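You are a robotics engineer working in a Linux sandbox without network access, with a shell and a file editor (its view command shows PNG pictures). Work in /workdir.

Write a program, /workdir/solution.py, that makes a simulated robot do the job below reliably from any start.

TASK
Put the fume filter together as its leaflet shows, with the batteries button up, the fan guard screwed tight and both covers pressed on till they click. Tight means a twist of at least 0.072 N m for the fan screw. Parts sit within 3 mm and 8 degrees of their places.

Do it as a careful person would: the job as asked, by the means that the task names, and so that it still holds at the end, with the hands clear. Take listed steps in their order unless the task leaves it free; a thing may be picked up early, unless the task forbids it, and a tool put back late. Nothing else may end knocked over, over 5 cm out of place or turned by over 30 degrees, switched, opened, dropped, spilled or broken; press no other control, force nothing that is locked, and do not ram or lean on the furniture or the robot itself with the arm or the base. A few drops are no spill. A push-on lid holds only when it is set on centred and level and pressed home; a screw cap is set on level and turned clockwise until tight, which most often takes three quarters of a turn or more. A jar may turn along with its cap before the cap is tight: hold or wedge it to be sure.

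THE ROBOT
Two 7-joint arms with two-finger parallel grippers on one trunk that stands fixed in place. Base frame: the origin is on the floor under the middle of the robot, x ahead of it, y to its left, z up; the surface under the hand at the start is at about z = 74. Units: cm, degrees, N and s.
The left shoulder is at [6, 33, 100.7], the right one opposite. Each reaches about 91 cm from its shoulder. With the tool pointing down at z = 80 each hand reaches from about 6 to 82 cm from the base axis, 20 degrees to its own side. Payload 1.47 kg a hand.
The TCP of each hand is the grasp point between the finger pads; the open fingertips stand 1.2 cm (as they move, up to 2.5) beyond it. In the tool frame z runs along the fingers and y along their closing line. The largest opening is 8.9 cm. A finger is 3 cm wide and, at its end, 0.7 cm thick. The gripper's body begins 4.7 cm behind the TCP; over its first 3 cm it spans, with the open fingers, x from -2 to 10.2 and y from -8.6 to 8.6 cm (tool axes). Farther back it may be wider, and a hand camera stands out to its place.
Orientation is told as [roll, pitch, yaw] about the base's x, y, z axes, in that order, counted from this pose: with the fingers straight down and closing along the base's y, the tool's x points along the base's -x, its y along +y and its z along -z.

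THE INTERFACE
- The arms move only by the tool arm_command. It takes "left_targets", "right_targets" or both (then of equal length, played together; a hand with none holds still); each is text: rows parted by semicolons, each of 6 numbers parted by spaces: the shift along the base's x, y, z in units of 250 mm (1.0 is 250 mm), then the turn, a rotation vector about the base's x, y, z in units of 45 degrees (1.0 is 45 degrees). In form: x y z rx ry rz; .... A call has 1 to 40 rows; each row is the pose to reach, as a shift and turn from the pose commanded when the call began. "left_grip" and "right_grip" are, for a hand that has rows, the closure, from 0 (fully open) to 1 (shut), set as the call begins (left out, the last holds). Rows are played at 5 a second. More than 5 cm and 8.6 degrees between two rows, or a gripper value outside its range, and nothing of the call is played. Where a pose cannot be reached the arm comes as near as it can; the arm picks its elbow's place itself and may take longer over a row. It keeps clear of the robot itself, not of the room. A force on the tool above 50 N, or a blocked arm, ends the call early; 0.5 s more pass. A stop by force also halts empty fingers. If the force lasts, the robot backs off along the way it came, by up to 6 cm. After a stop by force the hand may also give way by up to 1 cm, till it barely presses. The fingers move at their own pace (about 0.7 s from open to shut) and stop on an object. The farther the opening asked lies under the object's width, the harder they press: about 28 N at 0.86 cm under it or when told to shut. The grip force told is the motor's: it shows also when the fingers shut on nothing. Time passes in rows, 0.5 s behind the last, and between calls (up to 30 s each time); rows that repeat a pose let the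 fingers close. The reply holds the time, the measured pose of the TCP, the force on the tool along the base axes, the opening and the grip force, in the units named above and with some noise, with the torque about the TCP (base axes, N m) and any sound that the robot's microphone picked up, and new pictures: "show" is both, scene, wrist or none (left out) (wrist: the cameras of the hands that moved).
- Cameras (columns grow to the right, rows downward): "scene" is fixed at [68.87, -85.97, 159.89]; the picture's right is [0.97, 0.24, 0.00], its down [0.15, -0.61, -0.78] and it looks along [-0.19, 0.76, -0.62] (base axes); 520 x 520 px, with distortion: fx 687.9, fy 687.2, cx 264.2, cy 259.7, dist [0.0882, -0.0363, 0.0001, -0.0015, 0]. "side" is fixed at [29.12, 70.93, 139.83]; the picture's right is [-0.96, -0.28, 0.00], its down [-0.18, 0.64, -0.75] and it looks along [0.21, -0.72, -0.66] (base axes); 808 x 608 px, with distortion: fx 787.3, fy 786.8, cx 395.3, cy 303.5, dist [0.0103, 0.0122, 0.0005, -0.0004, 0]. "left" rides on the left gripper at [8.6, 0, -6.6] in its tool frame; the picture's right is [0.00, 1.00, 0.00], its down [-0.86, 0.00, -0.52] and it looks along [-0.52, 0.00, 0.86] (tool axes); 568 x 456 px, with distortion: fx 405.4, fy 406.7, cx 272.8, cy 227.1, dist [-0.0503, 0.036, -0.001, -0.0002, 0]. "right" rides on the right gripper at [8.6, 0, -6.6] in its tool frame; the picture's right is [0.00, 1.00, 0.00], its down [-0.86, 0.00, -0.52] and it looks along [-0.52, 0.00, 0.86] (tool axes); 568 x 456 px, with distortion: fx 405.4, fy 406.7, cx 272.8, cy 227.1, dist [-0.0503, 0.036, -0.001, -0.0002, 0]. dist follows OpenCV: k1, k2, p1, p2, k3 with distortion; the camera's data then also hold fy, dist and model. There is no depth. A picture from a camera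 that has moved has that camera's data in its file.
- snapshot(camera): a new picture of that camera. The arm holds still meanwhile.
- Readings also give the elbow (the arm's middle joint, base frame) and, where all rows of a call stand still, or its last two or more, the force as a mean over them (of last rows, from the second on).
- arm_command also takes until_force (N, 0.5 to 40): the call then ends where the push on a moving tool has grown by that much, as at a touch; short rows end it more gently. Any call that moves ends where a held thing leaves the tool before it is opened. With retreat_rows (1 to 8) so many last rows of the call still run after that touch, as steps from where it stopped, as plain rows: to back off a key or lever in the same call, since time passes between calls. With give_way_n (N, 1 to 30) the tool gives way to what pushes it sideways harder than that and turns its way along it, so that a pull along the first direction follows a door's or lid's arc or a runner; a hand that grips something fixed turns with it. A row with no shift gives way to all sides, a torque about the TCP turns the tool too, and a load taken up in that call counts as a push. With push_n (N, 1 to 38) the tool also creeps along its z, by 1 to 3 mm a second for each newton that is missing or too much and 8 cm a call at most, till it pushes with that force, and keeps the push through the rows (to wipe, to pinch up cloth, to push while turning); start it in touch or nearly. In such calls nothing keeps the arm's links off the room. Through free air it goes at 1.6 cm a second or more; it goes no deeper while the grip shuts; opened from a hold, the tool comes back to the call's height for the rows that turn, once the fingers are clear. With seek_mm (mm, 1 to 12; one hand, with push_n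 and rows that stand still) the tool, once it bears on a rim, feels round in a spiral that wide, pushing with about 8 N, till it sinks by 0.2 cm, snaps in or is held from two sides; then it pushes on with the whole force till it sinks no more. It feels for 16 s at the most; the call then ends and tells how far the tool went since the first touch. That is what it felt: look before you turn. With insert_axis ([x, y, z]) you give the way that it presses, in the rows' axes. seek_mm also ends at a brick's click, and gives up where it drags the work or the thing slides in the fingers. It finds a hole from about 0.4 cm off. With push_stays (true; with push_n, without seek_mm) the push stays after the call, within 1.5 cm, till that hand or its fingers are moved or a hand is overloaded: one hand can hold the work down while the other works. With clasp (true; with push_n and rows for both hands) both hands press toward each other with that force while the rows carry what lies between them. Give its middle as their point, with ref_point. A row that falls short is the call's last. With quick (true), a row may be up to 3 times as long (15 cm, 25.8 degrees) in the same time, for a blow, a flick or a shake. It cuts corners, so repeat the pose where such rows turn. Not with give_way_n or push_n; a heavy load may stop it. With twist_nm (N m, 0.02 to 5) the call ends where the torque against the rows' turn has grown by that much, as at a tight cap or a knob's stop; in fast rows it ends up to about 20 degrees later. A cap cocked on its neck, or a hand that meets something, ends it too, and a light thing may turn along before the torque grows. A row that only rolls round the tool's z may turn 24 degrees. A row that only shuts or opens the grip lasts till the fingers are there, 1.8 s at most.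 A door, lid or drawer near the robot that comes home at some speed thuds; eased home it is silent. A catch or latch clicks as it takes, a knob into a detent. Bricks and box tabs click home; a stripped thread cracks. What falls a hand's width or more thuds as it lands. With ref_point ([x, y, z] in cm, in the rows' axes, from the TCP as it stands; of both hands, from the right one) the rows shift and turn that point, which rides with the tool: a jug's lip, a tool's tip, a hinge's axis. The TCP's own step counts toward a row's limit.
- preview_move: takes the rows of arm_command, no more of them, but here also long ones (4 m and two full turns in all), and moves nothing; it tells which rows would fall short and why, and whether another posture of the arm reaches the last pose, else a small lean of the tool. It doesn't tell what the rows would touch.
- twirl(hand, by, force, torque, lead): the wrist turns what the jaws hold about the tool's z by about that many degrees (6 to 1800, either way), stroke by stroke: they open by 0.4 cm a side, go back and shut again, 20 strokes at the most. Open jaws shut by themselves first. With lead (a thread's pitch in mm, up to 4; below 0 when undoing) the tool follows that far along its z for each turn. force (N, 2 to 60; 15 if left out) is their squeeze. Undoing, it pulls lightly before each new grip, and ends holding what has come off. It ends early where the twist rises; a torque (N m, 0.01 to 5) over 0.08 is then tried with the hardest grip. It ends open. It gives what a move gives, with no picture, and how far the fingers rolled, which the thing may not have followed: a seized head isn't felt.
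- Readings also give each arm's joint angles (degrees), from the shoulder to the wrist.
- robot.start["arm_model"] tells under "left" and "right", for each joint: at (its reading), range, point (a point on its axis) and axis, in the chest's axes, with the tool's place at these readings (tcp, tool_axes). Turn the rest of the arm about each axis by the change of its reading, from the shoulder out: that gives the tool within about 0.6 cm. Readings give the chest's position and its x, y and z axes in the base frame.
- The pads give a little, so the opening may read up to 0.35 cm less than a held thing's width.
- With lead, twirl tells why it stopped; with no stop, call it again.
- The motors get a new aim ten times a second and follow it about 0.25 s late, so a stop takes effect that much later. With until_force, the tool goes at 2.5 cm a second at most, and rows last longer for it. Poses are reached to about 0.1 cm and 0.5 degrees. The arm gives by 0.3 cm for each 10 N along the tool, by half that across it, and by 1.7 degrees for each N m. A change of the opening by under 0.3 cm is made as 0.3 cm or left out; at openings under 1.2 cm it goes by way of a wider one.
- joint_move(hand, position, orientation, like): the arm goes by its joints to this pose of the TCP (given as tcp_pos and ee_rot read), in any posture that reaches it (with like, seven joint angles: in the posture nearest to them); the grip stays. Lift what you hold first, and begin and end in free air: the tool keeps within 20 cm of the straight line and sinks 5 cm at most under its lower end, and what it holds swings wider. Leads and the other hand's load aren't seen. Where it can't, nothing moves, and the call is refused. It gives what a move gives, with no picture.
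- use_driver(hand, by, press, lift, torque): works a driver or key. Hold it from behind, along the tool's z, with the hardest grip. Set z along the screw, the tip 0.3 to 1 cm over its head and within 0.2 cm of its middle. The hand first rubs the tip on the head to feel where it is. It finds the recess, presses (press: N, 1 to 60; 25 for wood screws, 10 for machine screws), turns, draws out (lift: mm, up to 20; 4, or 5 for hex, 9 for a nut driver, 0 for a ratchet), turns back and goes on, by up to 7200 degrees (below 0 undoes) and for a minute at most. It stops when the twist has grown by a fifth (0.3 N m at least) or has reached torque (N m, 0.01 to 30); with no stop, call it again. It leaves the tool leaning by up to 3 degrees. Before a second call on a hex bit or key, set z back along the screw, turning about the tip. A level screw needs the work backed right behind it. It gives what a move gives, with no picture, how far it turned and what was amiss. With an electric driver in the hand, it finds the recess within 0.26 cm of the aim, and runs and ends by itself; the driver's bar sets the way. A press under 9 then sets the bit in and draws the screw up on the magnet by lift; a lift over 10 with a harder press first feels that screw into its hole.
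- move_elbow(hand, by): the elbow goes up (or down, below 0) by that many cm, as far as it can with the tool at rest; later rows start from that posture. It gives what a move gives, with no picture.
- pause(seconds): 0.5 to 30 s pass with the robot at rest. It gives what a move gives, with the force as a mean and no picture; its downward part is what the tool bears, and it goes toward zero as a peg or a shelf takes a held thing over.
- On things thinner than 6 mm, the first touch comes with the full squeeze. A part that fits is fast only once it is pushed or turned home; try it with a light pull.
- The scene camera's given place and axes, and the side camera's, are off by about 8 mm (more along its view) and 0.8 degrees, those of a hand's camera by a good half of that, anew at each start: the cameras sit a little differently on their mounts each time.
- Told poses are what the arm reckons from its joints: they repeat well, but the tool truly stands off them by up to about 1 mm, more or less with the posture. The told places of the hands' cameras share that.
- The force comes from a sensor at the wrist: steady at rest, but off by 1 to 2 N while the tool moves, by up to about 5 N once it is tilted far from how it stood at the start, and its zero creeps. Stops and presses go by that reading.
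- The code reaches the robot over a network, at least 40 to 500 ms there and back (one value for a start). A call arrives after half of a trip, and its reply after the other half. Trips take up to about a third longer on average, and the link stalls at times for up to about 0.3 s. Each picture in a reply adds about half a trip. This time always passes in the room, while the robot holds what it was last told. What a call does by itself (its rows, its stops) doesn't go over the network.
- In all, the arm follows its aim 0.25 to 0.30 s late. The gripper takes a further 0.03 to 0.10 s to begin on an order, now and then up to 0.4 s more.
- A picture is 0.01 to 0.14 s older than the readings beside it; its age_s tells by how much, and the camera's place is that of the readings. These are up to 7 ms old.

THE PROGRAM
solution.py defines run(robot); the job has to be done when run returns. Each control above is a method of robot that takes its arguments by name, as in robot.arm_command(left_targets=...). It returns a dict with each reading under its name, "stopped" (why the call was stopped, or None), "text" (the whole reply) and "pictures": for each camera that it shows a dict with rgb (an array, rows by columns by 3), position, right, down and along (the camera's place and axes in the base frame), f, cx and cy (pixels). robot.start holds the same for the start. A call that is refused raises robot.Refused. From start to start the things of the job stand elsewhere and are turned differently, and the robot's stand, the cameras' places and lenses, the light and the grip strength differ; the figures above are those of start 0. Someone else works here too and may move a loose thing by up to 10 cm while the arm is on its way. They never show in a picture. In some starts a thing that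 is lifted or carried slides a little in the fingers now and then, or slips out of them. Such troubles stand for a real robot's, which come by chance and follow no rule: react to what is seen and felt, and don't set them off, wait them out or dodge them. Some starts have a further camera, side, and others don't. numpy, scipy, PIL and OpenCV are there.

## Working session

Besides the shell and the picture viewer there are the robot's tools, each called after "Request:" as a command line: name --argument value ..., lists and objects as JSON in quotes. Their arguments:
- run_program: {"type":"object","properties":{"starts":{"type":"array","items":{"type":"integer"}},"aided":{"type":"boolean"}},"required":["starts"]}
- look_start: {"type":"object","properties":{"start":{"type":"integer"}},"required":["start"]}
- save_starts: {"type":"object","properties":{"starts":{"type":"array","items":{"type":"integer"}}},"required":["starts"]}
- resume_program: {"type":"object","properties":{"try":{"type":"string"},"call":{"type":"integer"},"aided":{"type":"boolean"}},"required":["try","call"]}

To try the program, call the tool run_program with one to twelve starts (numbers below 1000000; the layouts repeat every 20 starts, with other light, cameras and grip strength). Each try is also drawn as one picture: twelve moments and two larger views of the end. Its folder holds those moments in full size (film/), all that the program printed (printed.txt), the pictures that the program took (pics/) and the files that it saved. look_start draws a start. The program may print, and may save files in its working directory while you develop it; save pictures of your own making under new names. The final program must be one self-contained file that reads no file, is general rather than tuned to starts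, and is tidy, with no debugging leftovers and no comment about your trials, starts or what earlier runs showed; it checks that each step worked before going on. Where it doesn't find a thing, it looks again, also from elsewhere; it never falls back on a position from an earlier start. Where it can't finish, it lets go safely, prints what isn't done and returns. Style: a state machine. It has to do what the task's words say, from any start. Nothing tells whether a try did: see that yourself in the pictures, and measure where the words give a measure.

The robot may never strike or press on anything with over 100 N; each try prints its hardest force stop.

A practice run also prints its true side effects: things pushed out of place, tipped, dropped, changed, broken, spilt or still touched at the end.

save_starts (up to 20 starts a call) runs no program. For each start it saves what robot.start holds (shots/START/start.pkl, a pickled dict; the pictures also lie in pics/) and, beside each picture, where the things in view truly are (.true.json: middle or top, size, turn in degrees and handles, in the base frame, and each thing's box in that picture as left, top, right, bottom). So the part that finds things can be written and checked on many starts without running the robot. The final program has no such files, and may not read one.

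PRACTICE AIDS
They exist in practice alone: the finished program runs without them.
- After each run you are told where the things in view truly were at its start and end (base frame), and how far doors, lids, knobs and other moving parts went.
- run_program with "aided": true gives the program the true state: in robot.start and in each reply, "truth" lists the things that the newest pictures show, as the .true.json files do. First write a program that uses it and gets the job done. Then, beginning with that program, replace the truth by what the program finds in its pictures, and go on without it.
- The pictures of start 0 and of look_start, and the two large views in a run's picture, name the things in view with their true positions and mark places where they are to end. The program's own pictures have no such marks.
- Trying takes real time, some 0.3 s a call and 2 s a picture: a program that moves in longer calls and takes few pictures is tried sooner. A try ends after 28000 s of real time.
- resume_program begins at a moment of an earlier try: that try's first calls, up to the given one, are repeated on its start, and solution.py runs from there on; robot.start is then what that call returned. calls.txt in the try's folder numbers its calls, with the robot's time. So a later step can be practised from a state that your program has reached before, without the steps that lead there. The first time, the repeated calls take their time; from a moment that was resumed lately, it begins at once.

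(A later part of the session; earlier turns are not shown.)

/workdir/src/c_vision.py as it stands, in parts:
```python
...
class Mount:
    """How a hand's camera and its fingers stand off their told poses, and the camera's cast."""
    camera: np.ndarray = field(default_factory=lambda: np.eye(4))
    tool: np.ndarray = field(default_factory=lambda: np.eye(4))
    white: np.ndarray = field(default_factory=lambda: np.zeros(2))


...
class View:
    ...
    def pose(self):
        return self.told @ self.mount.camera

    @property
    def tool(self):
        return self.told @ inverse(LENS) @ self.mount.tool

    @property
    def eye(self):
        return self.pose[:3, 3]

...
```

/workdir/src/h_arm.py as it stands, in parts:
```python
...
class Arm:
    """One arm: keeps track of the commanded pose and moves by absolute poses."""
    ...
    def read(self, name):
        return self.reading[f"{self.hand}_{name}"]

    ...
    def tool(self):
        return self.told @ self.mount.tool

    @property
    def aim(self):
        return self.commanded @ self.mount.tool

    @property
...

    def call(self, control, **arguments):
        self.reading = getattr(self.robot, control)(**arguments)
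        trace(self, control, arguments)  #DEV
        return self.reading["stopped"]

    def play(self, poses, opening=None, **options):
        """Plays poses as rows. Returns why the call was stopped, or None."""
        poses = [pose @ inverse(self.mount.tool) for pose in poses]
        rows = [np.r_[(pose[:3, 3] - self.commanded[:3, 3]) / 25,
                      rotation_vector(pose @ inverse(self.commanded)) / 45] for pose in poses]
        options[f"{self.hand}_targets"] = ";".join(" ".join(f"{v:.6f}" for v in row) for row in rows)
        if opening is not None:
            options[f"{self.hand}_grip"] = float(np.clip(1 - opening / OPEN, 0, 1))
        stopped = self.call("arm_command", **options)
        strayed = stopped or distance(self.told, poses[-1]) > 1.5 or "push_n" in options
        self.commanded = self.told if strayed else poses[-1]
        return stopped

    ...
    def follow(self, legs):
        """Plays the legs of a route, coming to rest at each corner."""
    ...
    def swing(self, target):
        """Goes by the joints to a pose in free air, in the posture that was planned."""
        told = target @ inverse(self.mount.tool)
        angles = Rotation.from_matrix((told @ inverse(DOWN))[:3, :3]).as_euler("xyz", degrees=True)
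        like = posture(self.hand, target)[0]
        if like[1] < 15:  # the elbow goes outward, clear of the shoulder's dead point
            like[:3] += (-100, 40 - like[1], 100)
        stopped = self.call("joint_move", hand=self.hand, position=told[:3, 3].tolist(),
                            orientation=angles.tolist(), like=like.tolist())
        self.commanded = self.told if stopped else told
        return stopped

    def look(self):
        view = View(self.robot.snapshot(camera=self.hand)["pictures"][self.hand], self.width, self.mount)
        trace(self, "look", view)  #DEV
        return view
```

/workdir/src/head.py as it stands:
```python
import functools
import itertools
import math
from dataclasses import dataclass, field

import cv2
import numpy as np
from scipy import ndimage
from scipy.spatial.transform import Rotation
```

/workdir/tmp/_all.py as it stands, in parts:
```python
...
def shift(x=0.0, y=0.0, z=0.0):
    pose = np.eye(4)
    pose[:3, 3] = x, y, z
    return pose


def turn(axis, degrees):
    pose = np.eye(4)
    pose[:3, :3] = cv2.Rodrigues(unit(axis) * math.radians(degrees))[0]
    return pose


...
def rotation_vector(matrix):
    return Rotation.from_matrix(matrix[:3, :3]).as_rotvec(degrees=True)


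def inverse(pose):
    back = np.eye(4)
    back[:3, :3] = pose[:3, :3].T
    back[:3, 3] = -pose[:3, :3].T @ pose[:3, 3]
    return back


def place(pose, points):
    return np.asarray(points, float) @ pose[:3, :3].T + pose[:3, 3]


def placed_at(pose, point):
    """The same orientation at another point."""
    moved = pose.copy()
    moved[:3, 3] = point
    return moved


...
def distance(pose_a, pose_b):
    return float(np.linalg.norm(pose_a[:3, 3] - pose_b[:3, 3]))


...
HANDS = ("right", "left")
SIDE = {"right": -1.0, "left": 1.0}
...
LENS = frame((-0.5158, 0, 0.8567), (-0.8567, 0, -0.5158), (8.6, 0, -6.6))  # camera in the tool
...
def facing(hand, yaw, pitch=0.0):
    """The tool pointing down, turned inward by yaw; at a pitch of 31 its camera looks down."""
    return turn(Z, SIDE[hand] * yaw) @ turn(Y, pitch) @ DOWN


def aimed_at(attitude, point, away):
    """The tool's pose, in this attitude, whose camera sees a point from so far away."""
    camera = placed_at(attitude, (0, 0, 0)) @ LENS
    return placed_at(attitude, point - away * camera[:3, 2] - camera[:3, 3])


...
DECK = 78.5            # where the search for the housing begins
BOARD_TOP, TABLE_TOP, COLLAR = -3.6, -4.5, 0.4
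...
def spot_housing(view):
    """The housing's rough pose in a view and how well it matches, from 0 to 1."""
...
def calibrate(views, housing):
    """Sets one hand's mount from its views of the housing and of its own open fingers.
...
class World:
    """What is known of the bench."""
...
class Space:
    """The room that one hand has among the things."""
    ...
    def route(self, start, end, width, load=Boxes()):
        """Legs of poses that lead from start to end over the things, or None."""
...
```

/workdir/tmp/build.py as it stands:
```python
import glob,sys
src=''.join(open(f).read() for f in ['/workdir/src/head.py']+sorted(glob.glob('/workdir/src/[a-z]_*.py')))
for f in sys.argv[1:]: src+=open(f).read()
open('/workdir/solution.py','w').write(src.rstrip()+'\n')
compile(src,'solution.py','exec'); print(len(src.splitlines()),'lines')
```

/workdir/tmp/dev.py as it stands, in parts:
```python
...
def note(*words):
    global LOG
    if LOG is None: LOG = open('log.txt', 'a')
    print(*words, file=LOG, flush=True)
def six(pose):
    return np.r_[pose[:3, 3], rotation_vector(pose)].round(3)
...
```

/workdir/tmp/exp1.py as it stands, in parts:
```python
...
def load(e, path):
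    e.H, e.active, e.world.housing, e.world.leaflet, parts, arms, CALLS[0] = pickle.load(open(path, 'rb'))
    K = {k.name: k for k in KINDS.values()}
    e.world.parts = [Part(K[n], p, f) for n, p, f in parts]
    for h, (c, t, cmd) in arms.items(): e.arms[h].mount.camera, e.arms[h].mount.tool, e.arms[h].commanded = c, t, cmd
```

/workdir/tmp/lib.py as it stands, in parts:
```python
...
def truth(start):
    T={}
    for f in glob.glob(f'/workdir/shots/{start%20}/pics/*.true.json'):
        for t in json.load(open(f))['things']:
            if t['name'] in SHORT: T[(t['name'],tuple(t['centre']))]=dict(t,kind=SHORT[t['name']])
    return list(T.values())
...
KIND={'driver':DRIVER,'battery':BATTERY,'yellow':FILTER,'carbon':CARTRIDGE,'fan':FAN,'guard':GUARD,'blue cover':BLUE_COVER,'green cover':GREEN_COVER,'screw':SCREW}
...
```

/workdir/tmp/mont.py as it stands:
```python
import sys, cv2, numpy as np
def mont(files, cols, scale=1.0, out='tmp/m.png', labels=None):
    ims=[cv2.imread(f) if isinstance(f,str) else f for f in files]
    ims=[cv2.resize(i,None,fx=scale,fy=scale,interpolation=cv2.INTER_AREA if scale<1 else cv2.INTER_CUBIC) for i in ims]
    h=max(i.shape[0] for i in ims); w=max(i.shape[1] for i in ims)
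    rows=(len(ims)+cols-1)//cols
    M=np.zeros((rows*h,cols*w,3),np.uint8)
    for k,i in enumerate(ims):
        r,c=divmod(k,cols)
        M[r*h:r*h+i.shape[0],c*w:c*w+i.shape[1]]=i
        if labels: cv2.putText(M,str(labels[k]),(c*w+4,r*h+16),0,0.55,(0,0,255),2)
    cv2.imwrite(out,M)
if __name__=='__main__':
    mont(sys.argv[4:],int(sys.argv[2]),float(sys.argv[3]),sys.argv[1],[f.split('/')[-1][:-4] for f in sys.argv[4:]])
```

View /workdir/start0/pics/000_scene.png

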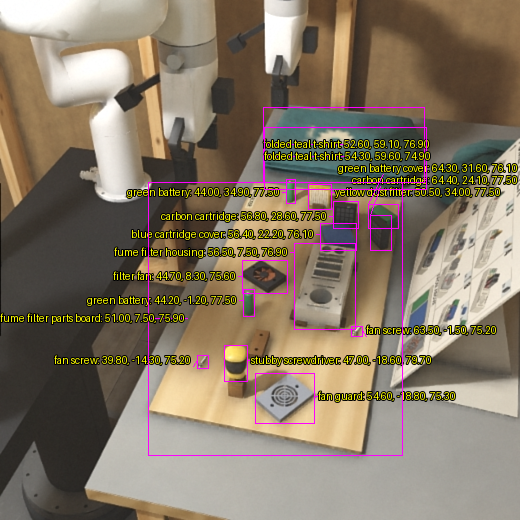

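```bash
cd /workdir/tmp; cat > t_lay.py <<'EOF'
from lib import *
for st in range(20):
    T=truth(st); H=[t for t in T if t['kind']=='H'][0]['centre']
    Hp=shift(H[0],H[1],78.5)@turn(Z,-90)
    s=f'{st}: H={H[:2]} '
    for t in sorted(T,key=lambda t:t['kind']):
        if t['kind'] in KIND and t['kind']!='driver' and 'size' in t:
            c=place(inverse(Hp),t['centre']); s+=f"{t['kind'][:4]}({c[0]:.0f},{c[1]:.0f}"+(f" t{t['tilt']:.0f}" if t['tilt']>5 and t['kind']!='screw' else '')+') '
    print(s)
EOF
python3 t_lay.py; cat ../shots/5/pics/000_scene.true.json | python3 -c "
import json,sys
for t in json.load(sys.stdin)['things']: print(t)"
```

```text
0: H=[56.5, 7.5] batt(9,-12) batt(-27,-12) blue(-15,-0) carb(-17,8) carb(-21,0) fan(-1,-12) gree(-24,8) guar(26,-2) scre(22,-17) scre(9,7) yell(-27,-6) 
1: H=[61.5, 2.5] batt(-5,11) batt(-7,-14) blue(-18,-19) carb(-26,-22) carb(9,-17) fan(16,7) gree(-26,8) guar(29,12 t12) scre(17,-3) scre(4,-7) yell(-26,-6) 
2: H=[61.5, 2.5] batt(-22,-12) batt(-15,-1) blue(-21,-20) carb(-12,-17) carb(-1,-18) fan(-3,-10) gree(-28,12 t12) guar(30,-0) scre(19,-14) scre(-10,8) yell(-26,-6) 
3: H=[56.5, -2.5] batt(4,-12) batt(-1,8) blue(-22,-21) carb(-18,8) carb(-7,7) fan(-3,-12) gree(-28,4) guar(28,3) scre(19,10) scre(-12,1) yell(-26,-6) 
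4: H=[61.5, 7.5] batt(-10,-8) batt(-12,-14) blue(-19,-19) carb(-5,-14) carb(-28,1) fan(6,-19) gree(-20,2) guar(28,7) scre(5,-11) scre(23,-13) yell(-27,-6) 
5: H=[61.5, 2.5] batt(-8,-25 t90) batt(-26,-19) blue(-18,-21) carb(-18,-9) carb(-15,8) fan(17,6) gree(-25,5) guar(32,3) scre(-4,-7) scre(-4,-15) yell(-26,-6) 
6: H=[61.5, 2.5] batt(-20,-17) batt(8,9) blue(-10,-17) carb(-2,-16) carb(-10,10) fan(9,-18) gree(-18,10) guar(28,10) scre(0,-8) scre(-2,-22) yell(-26,-6) 
7: H=[56.5, -7.5] batt(17,10) batt(-11,9) blue(-28,-14) carb(-4,-18) carb(-19,-11) fan(-1,-10) gree(-26,8) guar(31,10) scre(11,-11) scre(-4,7) yell(-26,-6) 
8: H=[51.5, -2.5] batt(-16,-12) batt(-16,9) blue(-1,-17) carb(-9,-19) carb(1,11) fan(14,1) gree(-18,-6) guar(34,3 t10) scre(15,-15) scre(22,0) yell(-26,-6) 
9: H=[51.5, 7.5] batt(-2,-10) batt(-20,10) blue(-5,-20) carb(-20,-8) carb(-21,-18) fan(15,-19) gree(-29,-19) guar(32,2) scre(15,-5) scre(8,-17) yell(-27,-6) 
10: H=[56.5, -7.5] batt(6,-16) batt(-5,-19) blue(-16,0) carb(-11,-19) carb(-1,-15) fan(14,-17) gree(-16,-11) guar(33,-1) scre(20,-15) scre(14,10) yell(-26,-6) 
11: H=[66.5, 7.5] batt(-9,-18) batt(-13,-15) blue(2,-10) carb(-27,3) carb(-6,-10) fan(20,3) gree(-26,-15) guar(32,7) scre(-18,-13) scre(15,2) yell(-26,-6) 
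12: H=[51.5, -2.5] batt(-14,-6) batt(-11,-20) blue(-1,-21) carb(6,-13) carb(-18,-10) fan(15,8) gree(-22,4) guar(30,9) scre(9,12) scre(6,-20) yell(-26,-6) 
13: H=[56.5, 7.5] batt(14,-5) batt(-8,-8) blue(-6,-21) carb(-26,14) carb(-19,-22) fan(10,-15) gree(-16,-13) guar(29,6) scre(20,9) scre(-0,10) yell(-27,-6) 
14: H=[61.5, 7.5] batt(4,13 t46) batt(11,9) blue(-22,-21) carb(-12,-13) carb(6,-7) fan(10,-19) gree(-25,12 t14) guar(29,7) scre(20,-13) scre(11,-1) yell(-27,-6) 
15: H=[61.5, 2.5] batt(3,-10) batt(-12,-1) blue(-2,-18) carb(9,-14) carb(-10,-19) fan(-9,-9) gree(-17,-19) guar(30,-2) scre(-2,8) scre(-5,12) yell(-26,-6) 
16: H=[46.5, -2.5] batt(-5,14 t49) batt(-17,8) blue(8,-15) carb(5,8) carb(-16,-16) fan(16,6) gree(-29,13 t19) guar(29,11 t11) scre(-18,-7) scre(2,-16) yell(-26,-6) 
17: H=[51.5, 2.5] batt(-23,-20) batt(-12,-2) blue(-12,-15) carb(10,-19) carb(3,-21) fan(6,-10) gree(-23,9) guar(34,4 t12) scre(6,9) scre(-3,-14) yell(-26,-6) 
18: H=[61.5, 2.5] batt(-27,5) batt(-8,-7) blue(-17,-14) carb(-26,14 t90) carb(5,-17) fan(10,-12) gree(-4,-10) guar(30,9) scre(-6,-16) scre(20,-16) yell(-26,-6) 
19: H=[61.5, 2.5] batt(-1,-15) batt(-9,8) blue(-1,-9) carb(-10,-20) carb(-19,8) fan(7,-19) gree(-26,13 t11) guar(34,5 t10) scre(-2,-22) scre(0,9) yell(-26,-6) 
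{'name': 'green battery', 'centre': [36.1, 10.5, 74.9], 'size': [1.8, 1.8, 5.2], 'yaw': -90.0, 'tilt': 90, 'foot_top_z': [73.6, 76.1], 'box': [74, 340, 110, 365]}
{'name': 'green battery', 'centre': [42.7, 28.6, 77.5], 'size': [1.8, 1.8, 5.2], 'yaw': 99.0, 'tilt': 0, 'foot_top_z': [74.9, 80.1], 'box': [70, 254, 86, 284]}
{'name': 'yellow dust filter', 'centre': [55.5, 29.0, 77.5], 'size': [1.0, 4.6, 5.2], 'yaw': -90.0, 'tilt': 0, 'foot_top_z': [74.9, 80.1], 'box': [129, 225, 157, 260]}
{'name': 'carbon cartridge', 'centre': [52.6, 20.6, 77.5], 'size': [1.6, 4.6, 5.2], 'yaw': 71.0, 'tilt': 0, 'foot_top_z': [74.9, 80.1], 'box': [137, 251, 169, 285]}
{'name': 'carbon cartridge', 'centre': [69.3, 17.6, 77.5], 'size': [1.6, 4.6, 5.2], 'yaw': 94.0, 'tilt': 0, 'foot_top_z': [74.9, 80.1], 'box': [229, 224, 255, 261]}
{'name': 'filter fan', 'centre': [67.6, -14.6, 75.6], 'size': [5.0, 6.8, 1.4], 'yaw': -168.0, 'tilt': 0, 'foot_top_z': [74.9, 76.3], 'box': [333, 326, 391, 369]}
{'name': 'fan guard', 'centre': [64.6, -29.6, 75.3], 'size': [5.6, 7.4, 0.9], 'yaw': -114.0, 'tilt': 0, 'foot_top_z': [74.9, 75.8], 'box': [394, 395, 465, 443]}
{'name': 'fan screw', 'centre': [54.8, 6.5, 75.2], 'size': [0.9, 0.9, 2.6], 'yaw': -121.0, 'tilt': 83, 'foot_top_z': [74.5, 75.9], 'box': [204, 308, 219, 318]}
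{'name': 'fan screw', 'centre': [46.6, 6.3, 75.2], 'size': [0.9, 0.9, 2.6], 'yaw': -126.0, 'tilt': 83, 'foot_top_z': [74.5, 75.9], 'box': [159, 331, 175, 339]}
{'name': 'green battery cover', 'centre': [66.9, 27.7, 76.1], 'size': [3.1, 5.4, 2.4], 'yaw': -94.0, 'tilt': 0, 'foot_top_z': [74.9, 77.3], 'box': [184, 219, 218, 244]}
{'name': 'blue cartridge cover', 'centre': [40.8, 20.3, 76.1], 'size': [6.7, 5.7, 2.4], 'yaw': -174.0, 'tilt': 0, 'foot_top_z': [74.9, 77.3], 'box': [62, 281, 120, 325]}
{'name': 'stubby screwdriver', 'centre': [52.0, -23.6, 79.7], 'size': [9.5, 3.6, 3.3], 'yaw': 95.0, 'tilt': 83, 'foot_top_z': [74.8, 84.6], 'handles': [[52.0, -24.0, 82.3]], 'box': [316, 380, 346, 427]}
{'name': 'fume filter parts board', 'centre': [56.0, 2.5, 75.9], 'size': [66.0, 33.0, 3.9], 'yaw': -90.0, 'tilt': 0, 'foot_top_z': [74.0, 77.9], 'box': [44, 212, 473, 526]}
{'name': 'folded teal t-shirt', 'centre': [57.6, 54.1, 76.9], 'size': [28.6, 37.2, 2.0], 'yaw': -89.0, 'tilt': 0, 'foot_top_z': [76.0, 77.9], 'box': [-1, 152, 187, 248]}
{'name': 'fume filter housing', 'centre': [61.5, 2.5, 76.9], 'size': [18.4, 8.0, 4.0], 'yaw': -90.0, 'tilt': 0, 'foot_top_z': [74.9, 78.9], 'box': [205, 260, 317, 351]}
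{'name': 'folded teal t-shirt', 'centre': [59.3, 54.6, 74.9], 'size': [28.6, 37.2, 2.0], 'yaw': -91.0, 'tilt': 0, 'foot_top_z': [73.6, 76.2], 'box': [1, 188, 188, 254]}
```

```bash
cd /workdir; mkdir -p bak; cp -r src bak/src_$(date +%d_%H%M)
python3 - <<'EOF'
import re
p='/workdir/src/c_vision.py'; s=open(p).read()
s=s.replace('''    """How a hand's camera and its fingers stand off their told poses, and the camera's cast."""
    camera: np.ndarray = field(default_factory=lambda: np.eye(4))
    tool: np.ndarray = field(default_factory=lambda: np.eye(4))
''','''    """How a hand's camera, fingers and base stand off their told poses, and the camera's cast."""
    camera: np.ndarray = field(default_factory=lambda: np.eye(4))
    tool: np.ndarray = field(default_factory=lambda: np.eye(4))
    base: np.ndarray = field(default_factory=lambda: np.eye(4))
''')
s=s.replace("        return self.told @ self.mount.camera\n","        return self.mount.base @ self.told @ self.mount.camera\n")
s=s.replace("        return self.told @ inverse(LENS) @ self.mount.tool\n","        return self.mount.base @ self.told @ inverse(LENS) @ self.mount.tool\n")
open(p,'w').write(s)
p='/workdir/src/h_arm.py'; s=open(p).read()
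s=s.replace("        return self.told @ self.mount.tool\n","        return self.mount.base @ self.told @ self.mount.tool\n")
s=s.replace("        return self.commanded @ self.mount.tool\n","        return self.mount.base @ self.commanded @ self.mount.tool\n")
s=s.replace("poses = [pose @ inverse(self.mount.tool) for pose in poses]","poses = [self.as_told(pose) for pose in poses]")
s=s.replace("told = target @ inverse(self.mount.tool)","told = self.as_told(target)")
s=s.replace('''    def call(self''','''    def as_told(self, pose):
        return inverse(self.mount.base) @ pose @ inverse(self.mount.tool)

    def call(self''')
open(p,'w').write(s)
EOF
cat > tmp/survey_run.py <<'EOF'
CALIBRATION_VIEWS = ((90, 31, 28), (0, 0, 20), (90, 0, 18), (90, 31, 19), (180, 15, 20), (270, 0, 18))
def parked(hand): return placed_at(facing(hand, 60), (28, SIDE[hand] * 50, 105))
def run(robot):
    arms = {h: Arm(robot, h) for h in HANDS}; w = World()
    def travel(arm, goal):
        legs = Space(w, arm.hand).route(arm.aim, goal, arm.width)
        if legs is None: note('NO ROUTE', six(goal)); return False
        arm.follow(legs)
        off = distance(arm.tool, goal), np.linalg.norm(rotation_vector(goal @ inverse(arm.tool)))
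        if off[0] > 1 or off[1] > 3: print('short', arm.hand, np.round(off, 1), arm.read('joint angles'))
        return True
    for h in ('left', 'right'): arms[h].swing(parked(h))
    arm = arms['right']
    arm.swing(aimed_at(facing('right', 90, 31), np.array([55, -6, DECK]), 32))
    w.housing, m = spot_housing(arm.look()); w.leaflet = w.housing @ shift(0, 13.5, TABLE_TOP) @ turn(X, 62)
    out = {}
    for h in HANDS:
        arm = arms[h]; views = []; survey = []
        for yaw, pitch, d in CALIBRATION_VIEWS:
            if travel(arm, aimed_at(facing(h, yaw, pitch), w.housing[:3, 3], d)): views.append(arm.look())
        H = calibrate(views, w.housing)
        if h == 'right': w.housing = H
        else: arm.mount.base = w.housing @ inverse(H)
        for x in (-5, 6, 18, 30):
            for y in (-4, -8, -12):
                if travel(arm, aimed_at(facing(h, 90, 31), place(w.housing, (-SIDE[h] * x, y, BOARD_TOP)), 32)): survey.append(arm.look()); break
        travel(arm, parked(h))
        out[h] = (arm.mount.camera, arm.mount.tool, arm.mount.base, arm.mount.white, len(views), len(survey))
    print(round(m, 2), six(arms['left'].mount.base), [o[4:] for o in out.values()])
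    pickle.dump((w.housing, out), open('cal.pkl', 'wb'))
EOF
python3 tmp/build.py tmp/dev.py tmp/survey_run.py
```

```text
1442 lines
```

Request:
run_program --starts '[0,1,2,3,4,5,6,7,8,9]'

```text
start 0: the program ran to its end; ended at 89 s after 46 calls; force stops 0; side effects: none; picture: runs/020_start0/film.png
truly, at the start (base frame, cm): green battery middle [44.2, -1.2, 77.5], turned -69.0 degrees; green battery middle [44.0, 34.9, 77.5], turned 62.0 degrees; yellow dust filter middle [50.5, 34.0, 77.5], turned -90.0 degrees; carbon cartridge middle [64.4, 24.1, 77.5], turned 36.0 degrees; carbon cartridge middle [56.8, 28.6, 77.5], turned 92.0 degrees; filter fan middle [44.7, 8.3, 75.6], turned 59.0 degrees; fan guard middle [54.6, -18.8, 75.3], turned -33.0 degrees; fan screw middle [39.8, -14.3, 75.2], turned 149.0 degrees; fan screw middle [63.5, -1.5, 75.2], turned -1.0 degrees; green battery cover middle [64.3, 31.6, 76.1], turned 49.0 degrees; blue cartridge cover middle [56.4, 22.2, 76.1], turned -67.0 degrees; stubby screwdriver middle [47.0, -18.6, 79.7], turned 95.0 degrees; fume filter housing middle [56.5, 7.5, 76.9], turned -90.0 degrees; fume filter parts board middle [51.0, 7.5, 75.9], turned -90.0 degrees; folded teal t-shirt middle [52.6, 59.1, 76.9], turned -89.0 degrees; folded teal t-shirt middle [54.3, 59.6, 74.9], turned -91.0 degrees
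truly, at the end (base frame, cm): green battery middle [44.2, -1.2, 77.5], turned -69.0 degrees; green battery middle [44.0, 34.9, 77.5], turned 62.0 degrees; yellow dust filter middle [50.5, 34.0, 77.5], turned -90.0 degrees; carbon cartridge middle [64.4, 24.1, 77.5], turned 36.0 degrees; carbon cartridge middle [56.8, 28.6, 77.5], turned 92.0 degrees; filter fan middle [44.7, 8.3, 75.6], turned 59.0 degrees; fan guard middle [54.6, -18.8, 75.3], turned -33.0 degrees; fan screw middle [39.8, -14.3, 75.2], turned 149.0 degrees; fan screw middle [63.5, -1.5, 75.2], turned -1.0 degrees; green battery cover middle [64.3, 31.6, 76.1], turned 49.0 degrees; blue cartridge cover middle [56.4, 22.2, 76.1], turned -67.0 degrees; folded teal t-shirt middle [52.6, 59.1, 76.9], turned -89.0 degrees; folded teal t-shirt middle [54.3, 59.6, 74.9], turned -91.0 degrees; stubby screwdriver middle [47.0, -18.6, 79.7], turned 95.0 degrees
0.6 [ 0.146 -0.128  0.009 -0.004 -0.021  0.081] [(6, 4), (6, 4)]

start 1: the program ran to its end; ended at 85 s after 46 calls; force stops 0; side effects: none; picture: runs/020_start1/film.png
truly, at the start (base frame, cm): green battery middle [72.3, 7.1, 77.5], turned 41.0 degrees; green battery middle [47.2, 9.7, 77.5], turned -119.0 degrees; yellow dust filter middle [55.5, 29.0, 77.5], turned -90.0 degrees; carbon cartridge middle [39.6, 29.0, 77.5], turned -118.0 degrees; carbon cartridge middle [44.2, -6.3, 77.5], turned -141.0 degrees; filter fan middle [68.5, -13.7, 75.6], turned 99.0 degrees; fan guard middle [73.3, -26.6, 75.2], turned -17.0 degrees; fan screw middle [58.6, -14.5, 75.2], turned -97.0 degrees; fan screw middle [54.6, -1.3, 75.2], turned -73.0 degrees; green battery cover middle [69.9, 28.2, 76.1], turned -19.0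 degrees; blue cartridge cover middle [42.3, 20.7, 76.1], turned 142.0 degrees; stubby screwdriver middle [52.0, -23.6, 79.7], turned 95.0 degrees; fume filter parts board middle [56.0, 2.5, 75.9], turned -90.0 degrees; fume filter housing middle [61.5, 2.5, 76.9], turned -90.0 degrees
truly, at the end (base frame, cm): green battery middle [72.3, 7.1, 77.5], turned 41.0 degrees; green battery middle [47.2, 9.7, 77.5], turned -119.0 degrees; yellow dust filter middle [55.5, 29.0, 77.5], turned -90.0 degrees; carbon cartridge middle [39.6, 29.0, 77.5], turned -118.0 degrees; carbon cartridge middle [44.2, -6.3, 77.5], turned -141.0 degrees; filter fan middle [68.5, -13.7, 75.6], turned 99.0 degrees; fan guard middle [73.3, -26.6, 75.2], turned -17.0 degrees; fan screw middle [58.6, -14.5, 75.2], turned -97.0 degrees; fan screw middle [54.6, -1.3, 75.2], turned -73.0 degrees; green battery cover middle [69.9, 28.2, 76.1], turned -19.0 degrees; blue cartridge cover middle [42.3, 20.7, 76.1], turned 142.0 degrees; folded teal t-shirt middle [57.6, 54.1, 76.9], turned -89.0 degrees; folded teal t-shirt middle [59.3, 54.6, 74.9], turned -91.0 degrees; stubby screwdriver middle [52.0, -23.6, 79.7], turned 95.0 degrees
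0.71 [-0.064 -0.192  0.033 -0.008  0.052  0.086] [(6, 4), (6, 4)]

start 2: the program ran to its end; ended at 84 s after 46 calls; force stops 0; side effects: none; picture: runs/020_start2/film.png
truly, at the start (base frame, cm): green battery middle [49.4, 24.7, 77.5], turned -163.0 degrees; green battery middle [60.3, 17.8, 77.5], turned 18.0 degrees; yellow dust filter middle [55.5, 29.0, 77.5], turned -90.0 degrees; carbon cartridge middle [44.1, 14.2, 77.5], turned -13.0 degrees; carbon cartridge middle [43.9, 3.7, 77.5], turned 53.0 degrees; filter fan middle [51.1, 5.5, 75.6], turned 169.0 degrees; fan guard middle [61.2, -27.2, 75.3], turned 77.0 degrees; fan screw middle [47.9, -16.2, 75.2], turned -171.0 degrees; fan screw middle [69.3, 12.0, 75.2], turned -58.0 degrees; green battery cover middle [74.0, 30.6, 75.8], turned 81.0 degrees; blue cartridge cover middle [41.1, 23.6, 76.1], turned -162.0 degrees; stubby screwdriver middle [52.0, -23.7, 79.7], turned 95.0 degrees; fume filter parts board middle [56.0, 2.5, 75.9], turned -90.0 degrees; fume filter housing middle [61.5, 2.5, 76.9], turned -90.0 degrees
truly, at the end (base frame, cm): green battery middle [49.4, 24.7, 77.5], turned -163.0 degrees; green battery middle [60.3, 17.8, 77.5], turned 18.0 degrees; yellow dust filter middle [55.5, 29.0, 77.5], turned -90.0 degrees; carbon cartridge middle [44.1, 14.2, 77.5], turned -13.0 degrees; carbon cartridge middle [43.9, 3.7, 77.5], turned 53.0 degrees; filter fan middle [51.1, 5.5, 75.6], turned 169.0 degrees; fan guard middle [61.2, -27.2, 75.3], turned 77.0 degrees; fan screw middle [47.9, -16.2, 75.2], turned -171.0 degrees; fan screw middle [69.3, 12.0, 75.2], turned -58.0 degrees; green battery cover middle [74.0, 30.6, 75.8], turned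 81.0 degrees; blue cartridge cover middle [41.1, 23.6, 76.1], turned -162.0 degrees; folded teal t-shirt middle [57.7, 54.1, 76.9], turned -89.0 degrees; folded teal t-shirt middle [59.4, 54.6, 74.9], turned -91.0 degrees; stubby screwdriver middle [52.0, -23.7, 79.7], turned 95.0 degrees
0.73 [ 0.077 -0.186  0.007 -0.035  0.01   0.025] [(6, 4), (6, 4)]

start 3: the program ran to its end; ended at 85 s after 46 calls; force stops 0; side effects: none; picture: runs/020_start3/film.png
truly, at the start (base frame, cm): green battery middle [44.0, -7.0, 77.5], turned -85.0 degrees; green battery middle [64.3, -1.0, 77.5], turned -99.0 degrees; yellow dust filter middle [50.5, 24.0, 77.5], turned -90.0 degrees; carbon cartridge middle [64.3, 15.4, 77.5], turned 136.0 degrees; carbon cartridge middle [63.9, 4.2, 77.5], turned 143.0 degrees; filter fan middle [44.8, 0.3, 75.6], turned 147.0 degrees; fan guard middle [59.1, -30.4, 75.3], turned 14.0 degrees; fan screw middle [66.1, -21.8, 75.2], turned 0.0 degrees; fan screw middle [57.6, 9.6, 75.2], turned 39.0 degrees; green battery cover middle [60.5, 25.0, 76.1], turned -90.0 degrees; blue cartridge cover middle [35.2, 19.2, 76.1], turned -143.0 degrees; stubby screwdriver middle [47.0, -28.6, 79.7], turned 95.0 degrees; fume filter housing middle [56.5, -2.5, 76.9], turned -90.0 degrees; fume filter parts board middle [51.0, -2.5, 75.9], turned -90.0 degrees; folded teal t-shirt middle [52.6, 49.1, 76.9], turned -89.0 degrees; folded teal t-shirt middle [54.3, 49.6, 74.9], turned -91.0 degrees
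truly, at the end (base frame, cm): green battery middle [44.0, -7.0, 77.5], turned -85.0 degrees; green battery middle [64.3, -1.0, 77.5], turned -99.0 degrees; yellow dust filter middle [50.5, 24.0, 77.5], turned -90.0 degrees; carbon cartridge middle [64.3, 15.4, 77.5], turned 136.0 degrees; carbon cartridge middle [63.9, 4.2, 77.5], turned 143.0 degrees; filter fan middle [44.8, 0.3, 75.6], turned 147.0 degrees; fan guard middle [59.1, -30.4, 75.3], turned 14.0 degrees; fan screw middle [66.1, -21.8, 75.2], turned 0.0 degrees; fan screw middle [57.6, 9.6, 75.2], turned 39.0 degrees; green battery cover middle [60.5, 25.0, 76.1], turned -90.0 degrees; blue cartridge cover middle [35.2, 19.2, 76.1], turned -143.0 degrees; stubby screwdriver middle [47.0, -28.6, 79.7], turned 95.0 degrees; folded teal t-shirt middle [52.6, 49.1, 76.9], turned -89.0 degrees; folded teal t-shirt middle [54.3, 49.6, 74.9], turned -91.0 degrees
0.83 [-0.004  0.091  0.011 -0.038 -0.013 -0.064] [(6, 4), (6, 4)]

start 4: the program ran to its end; ended at 96 s after 46 calls; force stops 0; side effects: none; picture: runs/020_start4/film.png
truly, at the start (base frame, cm): green battery middle [53.9, 17.4, 77.5], turned 15.0 degrees; green battery middle [47.7, 19.2, 77.5], turned 31.0 degrees; yellow dust filter middle [55.5, 34.0, 77.5], turned -90.0 degrees; carbon cartridge middle [48.0, 12.3, 77.5], turned -90.0 degrees; carbon cartridge middle [62.1, 35.4, 77.5], turned -41.0 degrees; filter fan middle [42.9, 1.9, 75.6], turned -71.0 degrees; fan guard middle [68.2, -20.1, 75.3], turned -108.0 degrees; fan screw middle [50.4, 2.6, 75.2], turned -30.0 degrees; fan screw middle [48.4, -15.1, 75.2], turned -21.0 degrees; green battery cover middle [63.9, 27.5, 76.1], turned 121.0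 degrees; blue cartridge cover middle [42.9, 26.2, 76.1], turned -64.0 degrees; stubby screwdriver middle [52.0, -18.6, 79.7], turned 95.0 degrees; fume filter parts board middle [56.0, 7.5, 75.9], turned -90.0 degrees; fume filter housing middle [61.5, 7.5, 76.9], turned -90.0 degrees; folded teal t-shirt middle [57.6, 59.1, 76.9], turned -89.0 degrees; folded teal t-shirt middle [59.3, 59.6, 74.9], turned -91.0 degrees
truly, at the end (base frame, cm): green battery middle [53.9, 17.4, 77.5], turned 15.0 degrees; green battery middle [47.7, 19.2, 77.5], turned 31.0 degrees; yellow dust filter middle [55.5, 34.0, 77.5], turned -90.0 degrees; carbon cartridge middle [48.0, 12.3, 77.5], turned -90.0 degrees; carbon cartridge middle [62.1, 35.4, 77.5], turned -41.0 degrees; filter fan middle [42.9, 1.9, 75.6], turned -71.0 degrees; fan guard middle [68.2, -20.1, 75.3], turned -108.0 degrees; fan screw middle [50.4, 2.6, 75.2], turned -30.0 degrees; fan screw middle [48.4, -15.1, 75.2], turned -21.0 degrees; green battery cover middle [63.9, 27.5, 76.1], turned 121.0 degrees; blue cartridge cover middle [42.9, 26.2, 76.1], turned -64.0 degrees; folded teal t-shirt middle [57.6, 59.1, 76.9], turned -89.0 degrees; folded teal t-shirt middle [59.3, 59.6, 74.9], turned -91.0 degrees
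0.58 [0.118 0.074 0.055 0.004 0.023 0.021] [(6, 4), (6, 4)]

start 5: the program ran to its end; ended at 82 s after 46 calls; force stops 0; side effects: none; picture: runs/020_start5/film.png
truly, at the start (base frame, cm): green battery middle [36.1, 10.5, 74.9], turned -90.0 degrees; green battery middle [42.7, 28.6, 77.5], turned 99.0 degrees; yellow dust filter middle [55.5, 29.0, 77.5], turned -90.0 degrees; carbon cartridge middle [52.6, 20.6, 77.5], turned 71.0 degrees; carbon cartridge middle [69.3, 17.6, 77.5], turned 94.0 degrees; filter fan middle [67.6, -14.6, 75.6], turned -168.0 degrees; fan guard middle [64.6, -29.6, 75.3], turned -114.0 degrees; fan screw middle [54.8, 6.5, 75.2], turned -121.0 degrees; fan screw middle [46.6, 6.3, 75.2], turned -126.0 degrees; green battery cover middle [66.9, 27.7, 76.1], turned -94.0 degrees; blue cartridge cover middle [40.8, 20.3, 76.1], turned -174.0 degrees; stubby screwdriver middle [52.0, -23.6, 79.7], turned 95.0 degrees; fume filter parts board middle [56.0, 2.5, 75.9], turned -90.0 degrees; folded teal t-shirt middle [57.6, 54.1, 76.9], turned -89.0 degrees; fume filter housing middle [61.5, 2.5, 76.9], turned -90.0 degrees; folded teal t-shirt middle [59.3, 54.6, 74.9], turned -91.0 degrees
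truly, at the end (base frame, cm): green battery middle [36.1, 10.5, 74.9], turned -90.0 degrees; green battery middle [42.7, 28.6, 77.5], turned 99.0 degrees; yellow dust filter middle [55.5, 29.0, 77.5], turned -90.0 degrees; carbon cartridge middle [52.6, 20.6, 77.5], turned 71.0 degrees; carbon cartridge middle [69.3, 17.6, 77.5], turned 94.0 degrees; filter fan middle [67.6, -14.6, 75.6], turned -168.0 degrees; fan guard middle [64.6, -29.6, 75.3], turned -114.0 degrees; fan screw middle [54.8, 6.5, 75.2], turned -121.0 degrees; fan screw middle [46.6, 6.3, 75.2], turned -126.0 degrees; green battery cover middle [66.9, 27.7, 76.1], turned -94.0 degrees; blue cartridge cover middle [40.8, 20.3, 76.1], turned -174.0 degrees; folded teal t-shirt middle [57.6, 54.1, 76.9], turned -89.0 degrees; folded teal t-shirt middle [59.3, 54.6, 74.9], turned -91.0 degrees; stubby screwdriver middle [52.0, -23.6, 79.7], turned 95.0 degrees
0.73 [-0.028 -0.058  0.092  0.017  0.041 -0.039] [(6, 4), (6, 4)]

start 6: the program ran to its end; ended at 80 s after 46 calls; force stops 0; side effects: none; picture: runs/020_start6/film.png
truly, at the start (base frame, cm): green battery middle [44.4, 22.9, 77.5], turned -177.0 degrees; green battery middle [70.9, -5.1, 77.5], turned -30.0 degrees; yellow dust filter middle [55.5, 29.0, 77.5], turned -90.0 degrees; carbon cartridge middle [45.7, 4.0, 77.5], turned 179.0 degrees; carbon cartridge middle [71.7, 12.4, 77.5], turned 123.0 degrees; filter fan middle [43.8, -6.1, 75.6], turned -76.0 degrees; fan guard middle [71.9, -25.3, 75.3], turned -103.0 degrees; fan screw middle [53.1, 2.2, 75.2], turned -164.0 degrees; fan screw middle [39.9, 4.7, 75.1], turned 127.0 degrees; green battery cover middle [71.1, 20.0, 76.1], turned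 -174.0 degrees; blue cartridge cover middle [44.7, 12.8, 76.1], turned -38.0 degrees; stubby screwdriver middle [52.0, -23.6, 79.7], turned 95.0 degrees; fume filter parts board middle [56.0, 2.5, 75.9], turned -90.0 degrees; fume filter housing middle [61.5, 2.5, 76.9], turned -90.0 degrees
truly, at the end (base frame, cm): green battery middle [44.4, 22.9, 77.5], turned -177.0 degrees; green battery middle [70.9, -5.1, 77.5], turned -30.0 degrees; yellow dust filter middle [55.5, 29.0, 77.5], turned -90.0 degrees; carbon cartridge middle [45.7, 4.0, 77.5], turned 179.0 degrees; carbon cartridge middle [71.7, 12.4, 77.5], turned 123.0 degrees; filter fan middle [43.8, -6.1, 75.6], turned -76.0 degrees; fan guard middle [71.9, -25.3, 75.3], turned -103.0 degrees; fan screw middle [53.1, 2.2, 75.2], turned -164.0 degrees; fan screw middle [39.9, 4.7, 75.1], turned 127.0 degrees; green battery cover middle [71.1, 20.0, 76.1], turned -174.0 degrees; blue cartridge cover middle [44.7, 12.8, 76.1], turned -38.0 degrees; folded teal t-shirt middle [57.6, 54.1, 76.9], turned -89.0 degrees; folded teal t-shirt middle [59.3, 54.6, 74.9], turned -91.0 degrees; stubby screwdriver middle [52.0, -23.6, 79.7], turned 95.0 degrees
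0.74 [-0.085 -0.053  0.104  0.019  0.056  0.009] [(6, 4), (6, 4)]

start 7: the program ran to its end; ended at 88 s after 46 calls; force stops 0; side effects: none; picture: runs/020_start7/film.png
truly, at the start (base frame, cm): green battery middle [66.3, -24.9, 77.5], turned 17.0 degrees; green battery middle [65.5, 3.4, 77.5], turned 36.0 degrees; yellow dust filter middle [50.5, 19.0, 77.5], turned -90.0 degrees; carbon cartridge middle [38.3, -4.0, 77.5], turned -175.0 degrees; carbon cartridge middle [45.7, 11.1, 77.5], turned -43.0 degrees; filter fan middle [46.5, -6.5, 75.6], turned 1.0 degrees; fan guard middle [66.7, -38.0, 75.3], turned -78.0 degrees; fan screw middle [45.4, -18.5, 75.2], turned -138.0 degrees; fan screw middle [63.6, -4.0, 75.2], turned 72.0 degrees; green battery cover middle [64.8, 18.2, 76.1], turned -5.0 degrees; blue cartridge cover middle [42.4, 20.5, 76.1], turned 168.0 degrees; stubby screwdriver middle [47.0, -33.6, 79.7], turned 95.0 degrees; fume filter parts board middle [51.0, -7.5, 75.9], turned -90.0 degrees; fume filter housing middle [56.5, -7.5, 76.9], turned -90.0 degrees
truly, at the end (base frame, cm): green battery middle [66.3, -24.9, 77.5], turned 17.0 degrees; green battery middle [65.5, 3.4, 77.5], turned 36.0 degrees; yellow dust filter middle [50.5, 19.0, 77.5], turned -90.0 degrees; carbon cartridge middle [38.3, -4.0, 77.5], turned -175.0 degrees; carbon cartridge middle [45.7, 11.1, 77.5], turned -43.0 degrees; filter fan middle [46.5, -6.5, 75.6], turned 1.0 degrees; fan guard middle [66.7, -38.0, 75.3], turned -78.0 degrees; fan screw middle [45.4, -18.5, 75.2], turned -138.0 degrees; fan screw middle [63.6, -4.0, 75.2], turned 72.0 degrees; green battery cover middle [64.8, 18.2, 76.1], turned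 -5.0 degrees; blue cartridge cover middle [42.4, 20.5, 76.1], turned 168.0 degrees; stubby screwdriver middle [47.0, -33.6, 79.7], turned 95.0 degrees; folded teal t-shirt middle [52.6, 44.1, 76.9], turned -89.0 degrees; folded teal t-shirt middle [54.4, 44.6, 74.9], turned -91.0 degrees
0.86 [ 0.085 -0.096  0.045 -0.023 -0.007 -0.058] [(6, 4), (6, 4)]

start 8: the program ran to its end; ended at 90 s after 46 calls; force stops 0; side effects: none; picture: runs/020_start8/film.png
truly, at the start (base frame, cm): green battery middle [39.8, 13.4, 77.5], turned 3.0 degrees; green battery middle [60.2, 13.0, 77.5], turned -71.0 degrees; yellow dust filter middle [45.5, 24.0, 77.5], turned -90.0 degrees; carbon cartridge middle [32.3, 6.6, 77.5], turned -3.0 degrees; carbon cartridge middle [62.1, -3.5, 77.5], turned 162.0 degrees; filter fan middle [52.6, -16.5, 75.6], turned 88.0 degrees; fan guard middle [54.6, -36.4, 75.2], turned 54.0 degrees; fan screw middle [36.5, -17.3, 75.2], turned 81.0 degrees; fan screw middle [51.5, -24.8, 75.2], turned 46.0 degrees; green battery cover middle [45.5, 15.7, 76.1], turned 6.0 degrees; blue cartridge cover middle [34.6, -1.7, 76.1], turned 45.0 degrees; stubby screwdriver middle [42.0, -28.7, 79.7], turned 95.0 degrees; fume filter housing middle [51.5, -2.5, 76.9], turned -90.0 degrees; fume filter parts board middle [46.0, -2.5, 75.9], turned -90.0 degrees; folded teal t-shirt middle [47.6, 49.1, 76.9], turned -89.0 degrees; fume filter leaflet middle [75.0, -2.5, 87.3], turned -90.0 degrees
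truly, at the end (base frame, cm): green battery middle [39.8, 13.4, 77.5], turned 3.0 degrees; green battery middle [60.2, 13.0, 77.5], turned -71.0 degrees; yellow dust filter middle [45.5, 24.0, 77.5], turned -90.0 degrees; carbon cartridge middle [32.3, 6.6, 77.5], turned -3.0 degrees; carbon cartridge middle [62.1, -3.5, 77.5], turned 162.0 degrees; filter fan middle [52.6, -16.5, 75.6], turned 88.0 degrees; fan guard middle [54.6, -36.4, 75.2], turned 54.0 degrees; fan screw middle [36.5, -17.3, 75.2], turned 81.0 degrees; fan screw middle [51.5, -24.8, 75.2], turned 46.0 degrees; green battery cover middle [45.5, 15.7, 76.1], turned 6.0 degrees; blue cartridge cover middle [34.6, -1.7, 76.1], turned 45.0 degrees; folded teal t-shirt middle [47.6, 49.1, 76.9], turned -89.0 degrees; stubby screwdriver middle [42.0, -28.7, 79.7], turned 95.0 degrees; folded teal t-shirt middle [49.3, 49.6, 74.9], turned -91.0 degrees
0.75 [ 0.416  0.213 -0.026  0.035 -0.083 -0.182] [(6, 4), (6, 4)]

start 9: the program ran to its end; ended at 94 s after 46 calls; force stops 0; side effects: none; picture: runs/020_start9/film.png
truly, at the start (base frame, cm): green battery middle [41.9, 9.8, 77.5], turned -111.0 degrees; green battery middle [61.6, 27.0, 77.5], turned 136.0 degrees; yellow dust filter middle [45.5, 34.0, 77.5], turned -90.0 degrees; carbon cartridge middle [43.9, 27.1, 77.5], turned 38.0 degrees; carbon cartridge middle [33.8, 28.6, 77.5], turned 153.0 degrees; filter fan middle [32.2, -7.2, 75.6], turned 0.0 degrees; fan guard middle [54.0, -24.7, 75.3], turned -168.0 degrees; fan screw middle [46.5, -7.9, 75.2], turned -39.0 degrees; fan screw middle [34.3, -0.6, 75.2], turned 130.0 degrees; green battery cover middle [32.3, 36.2, 76.1], turned 55.0 degrees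; blue cartridge cover middle [31.2, 12.7, 76.1], turned 150.0 degrees; stubby screwdriver middle [42.0, -18.7, 79.7], turned 95.0 degrees; fume filter housing middle [51.5, 7.5, 76.9], turned -90.0 degrees; fume filter parts board middle [46.0, 7.5, 75.9], turned -90.0 degrees; fume filter leaflet middle [76.4, 2.4, 87.3], turned -89.0 degrees
truly, at the end (base frame, cm): green battery middle [41.9, 9.8, 77.5], turned -111.0 degrees; green battery middle [61.6, 27.0, 77.5], turned 136.0 degrees; yellow dust filter middle [45.5, 34.0, 77.5], turned -90.0 degrees; carbon cartridge middle [43.9, 27.1, 77.5], turned 38.0 degrees; carbon cartridge middle [33.8, 28.6, 77.5], turned 153.0 degrees; filter fan middle [32.2, -7.2, 75.6], turned 0.0 degrees; fan guard middle [54.0, -24.7, 75.3], turned -168.0 degrees; fan screw middle [46.5, -7.9, 75.2], turned -39.0 degrees; fan screw middle [34.3, -0.6, 75.2], turned 130.0 degrees; green battery cover middle [32.3, 36.2, 76.1], turned 55.0 degrees; blue cartridge cover middle [31.2, 12.7, 76.1], turned 150.0 degrees; folded teal t-shirt middle [47.6, 59.1, 76.9], turned -89.0 degrees; folded teal t-shirt middle [49.3, 59.6, 74.9], turned -91.0 degrees; stubby screwdriver middle [42.0, -18.7, 79.7], turned 95.0 degrees
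0.56 [0.12  0.119 0.058 0.041 0.041 0.013] [(6, 4), (6, 4)]
```

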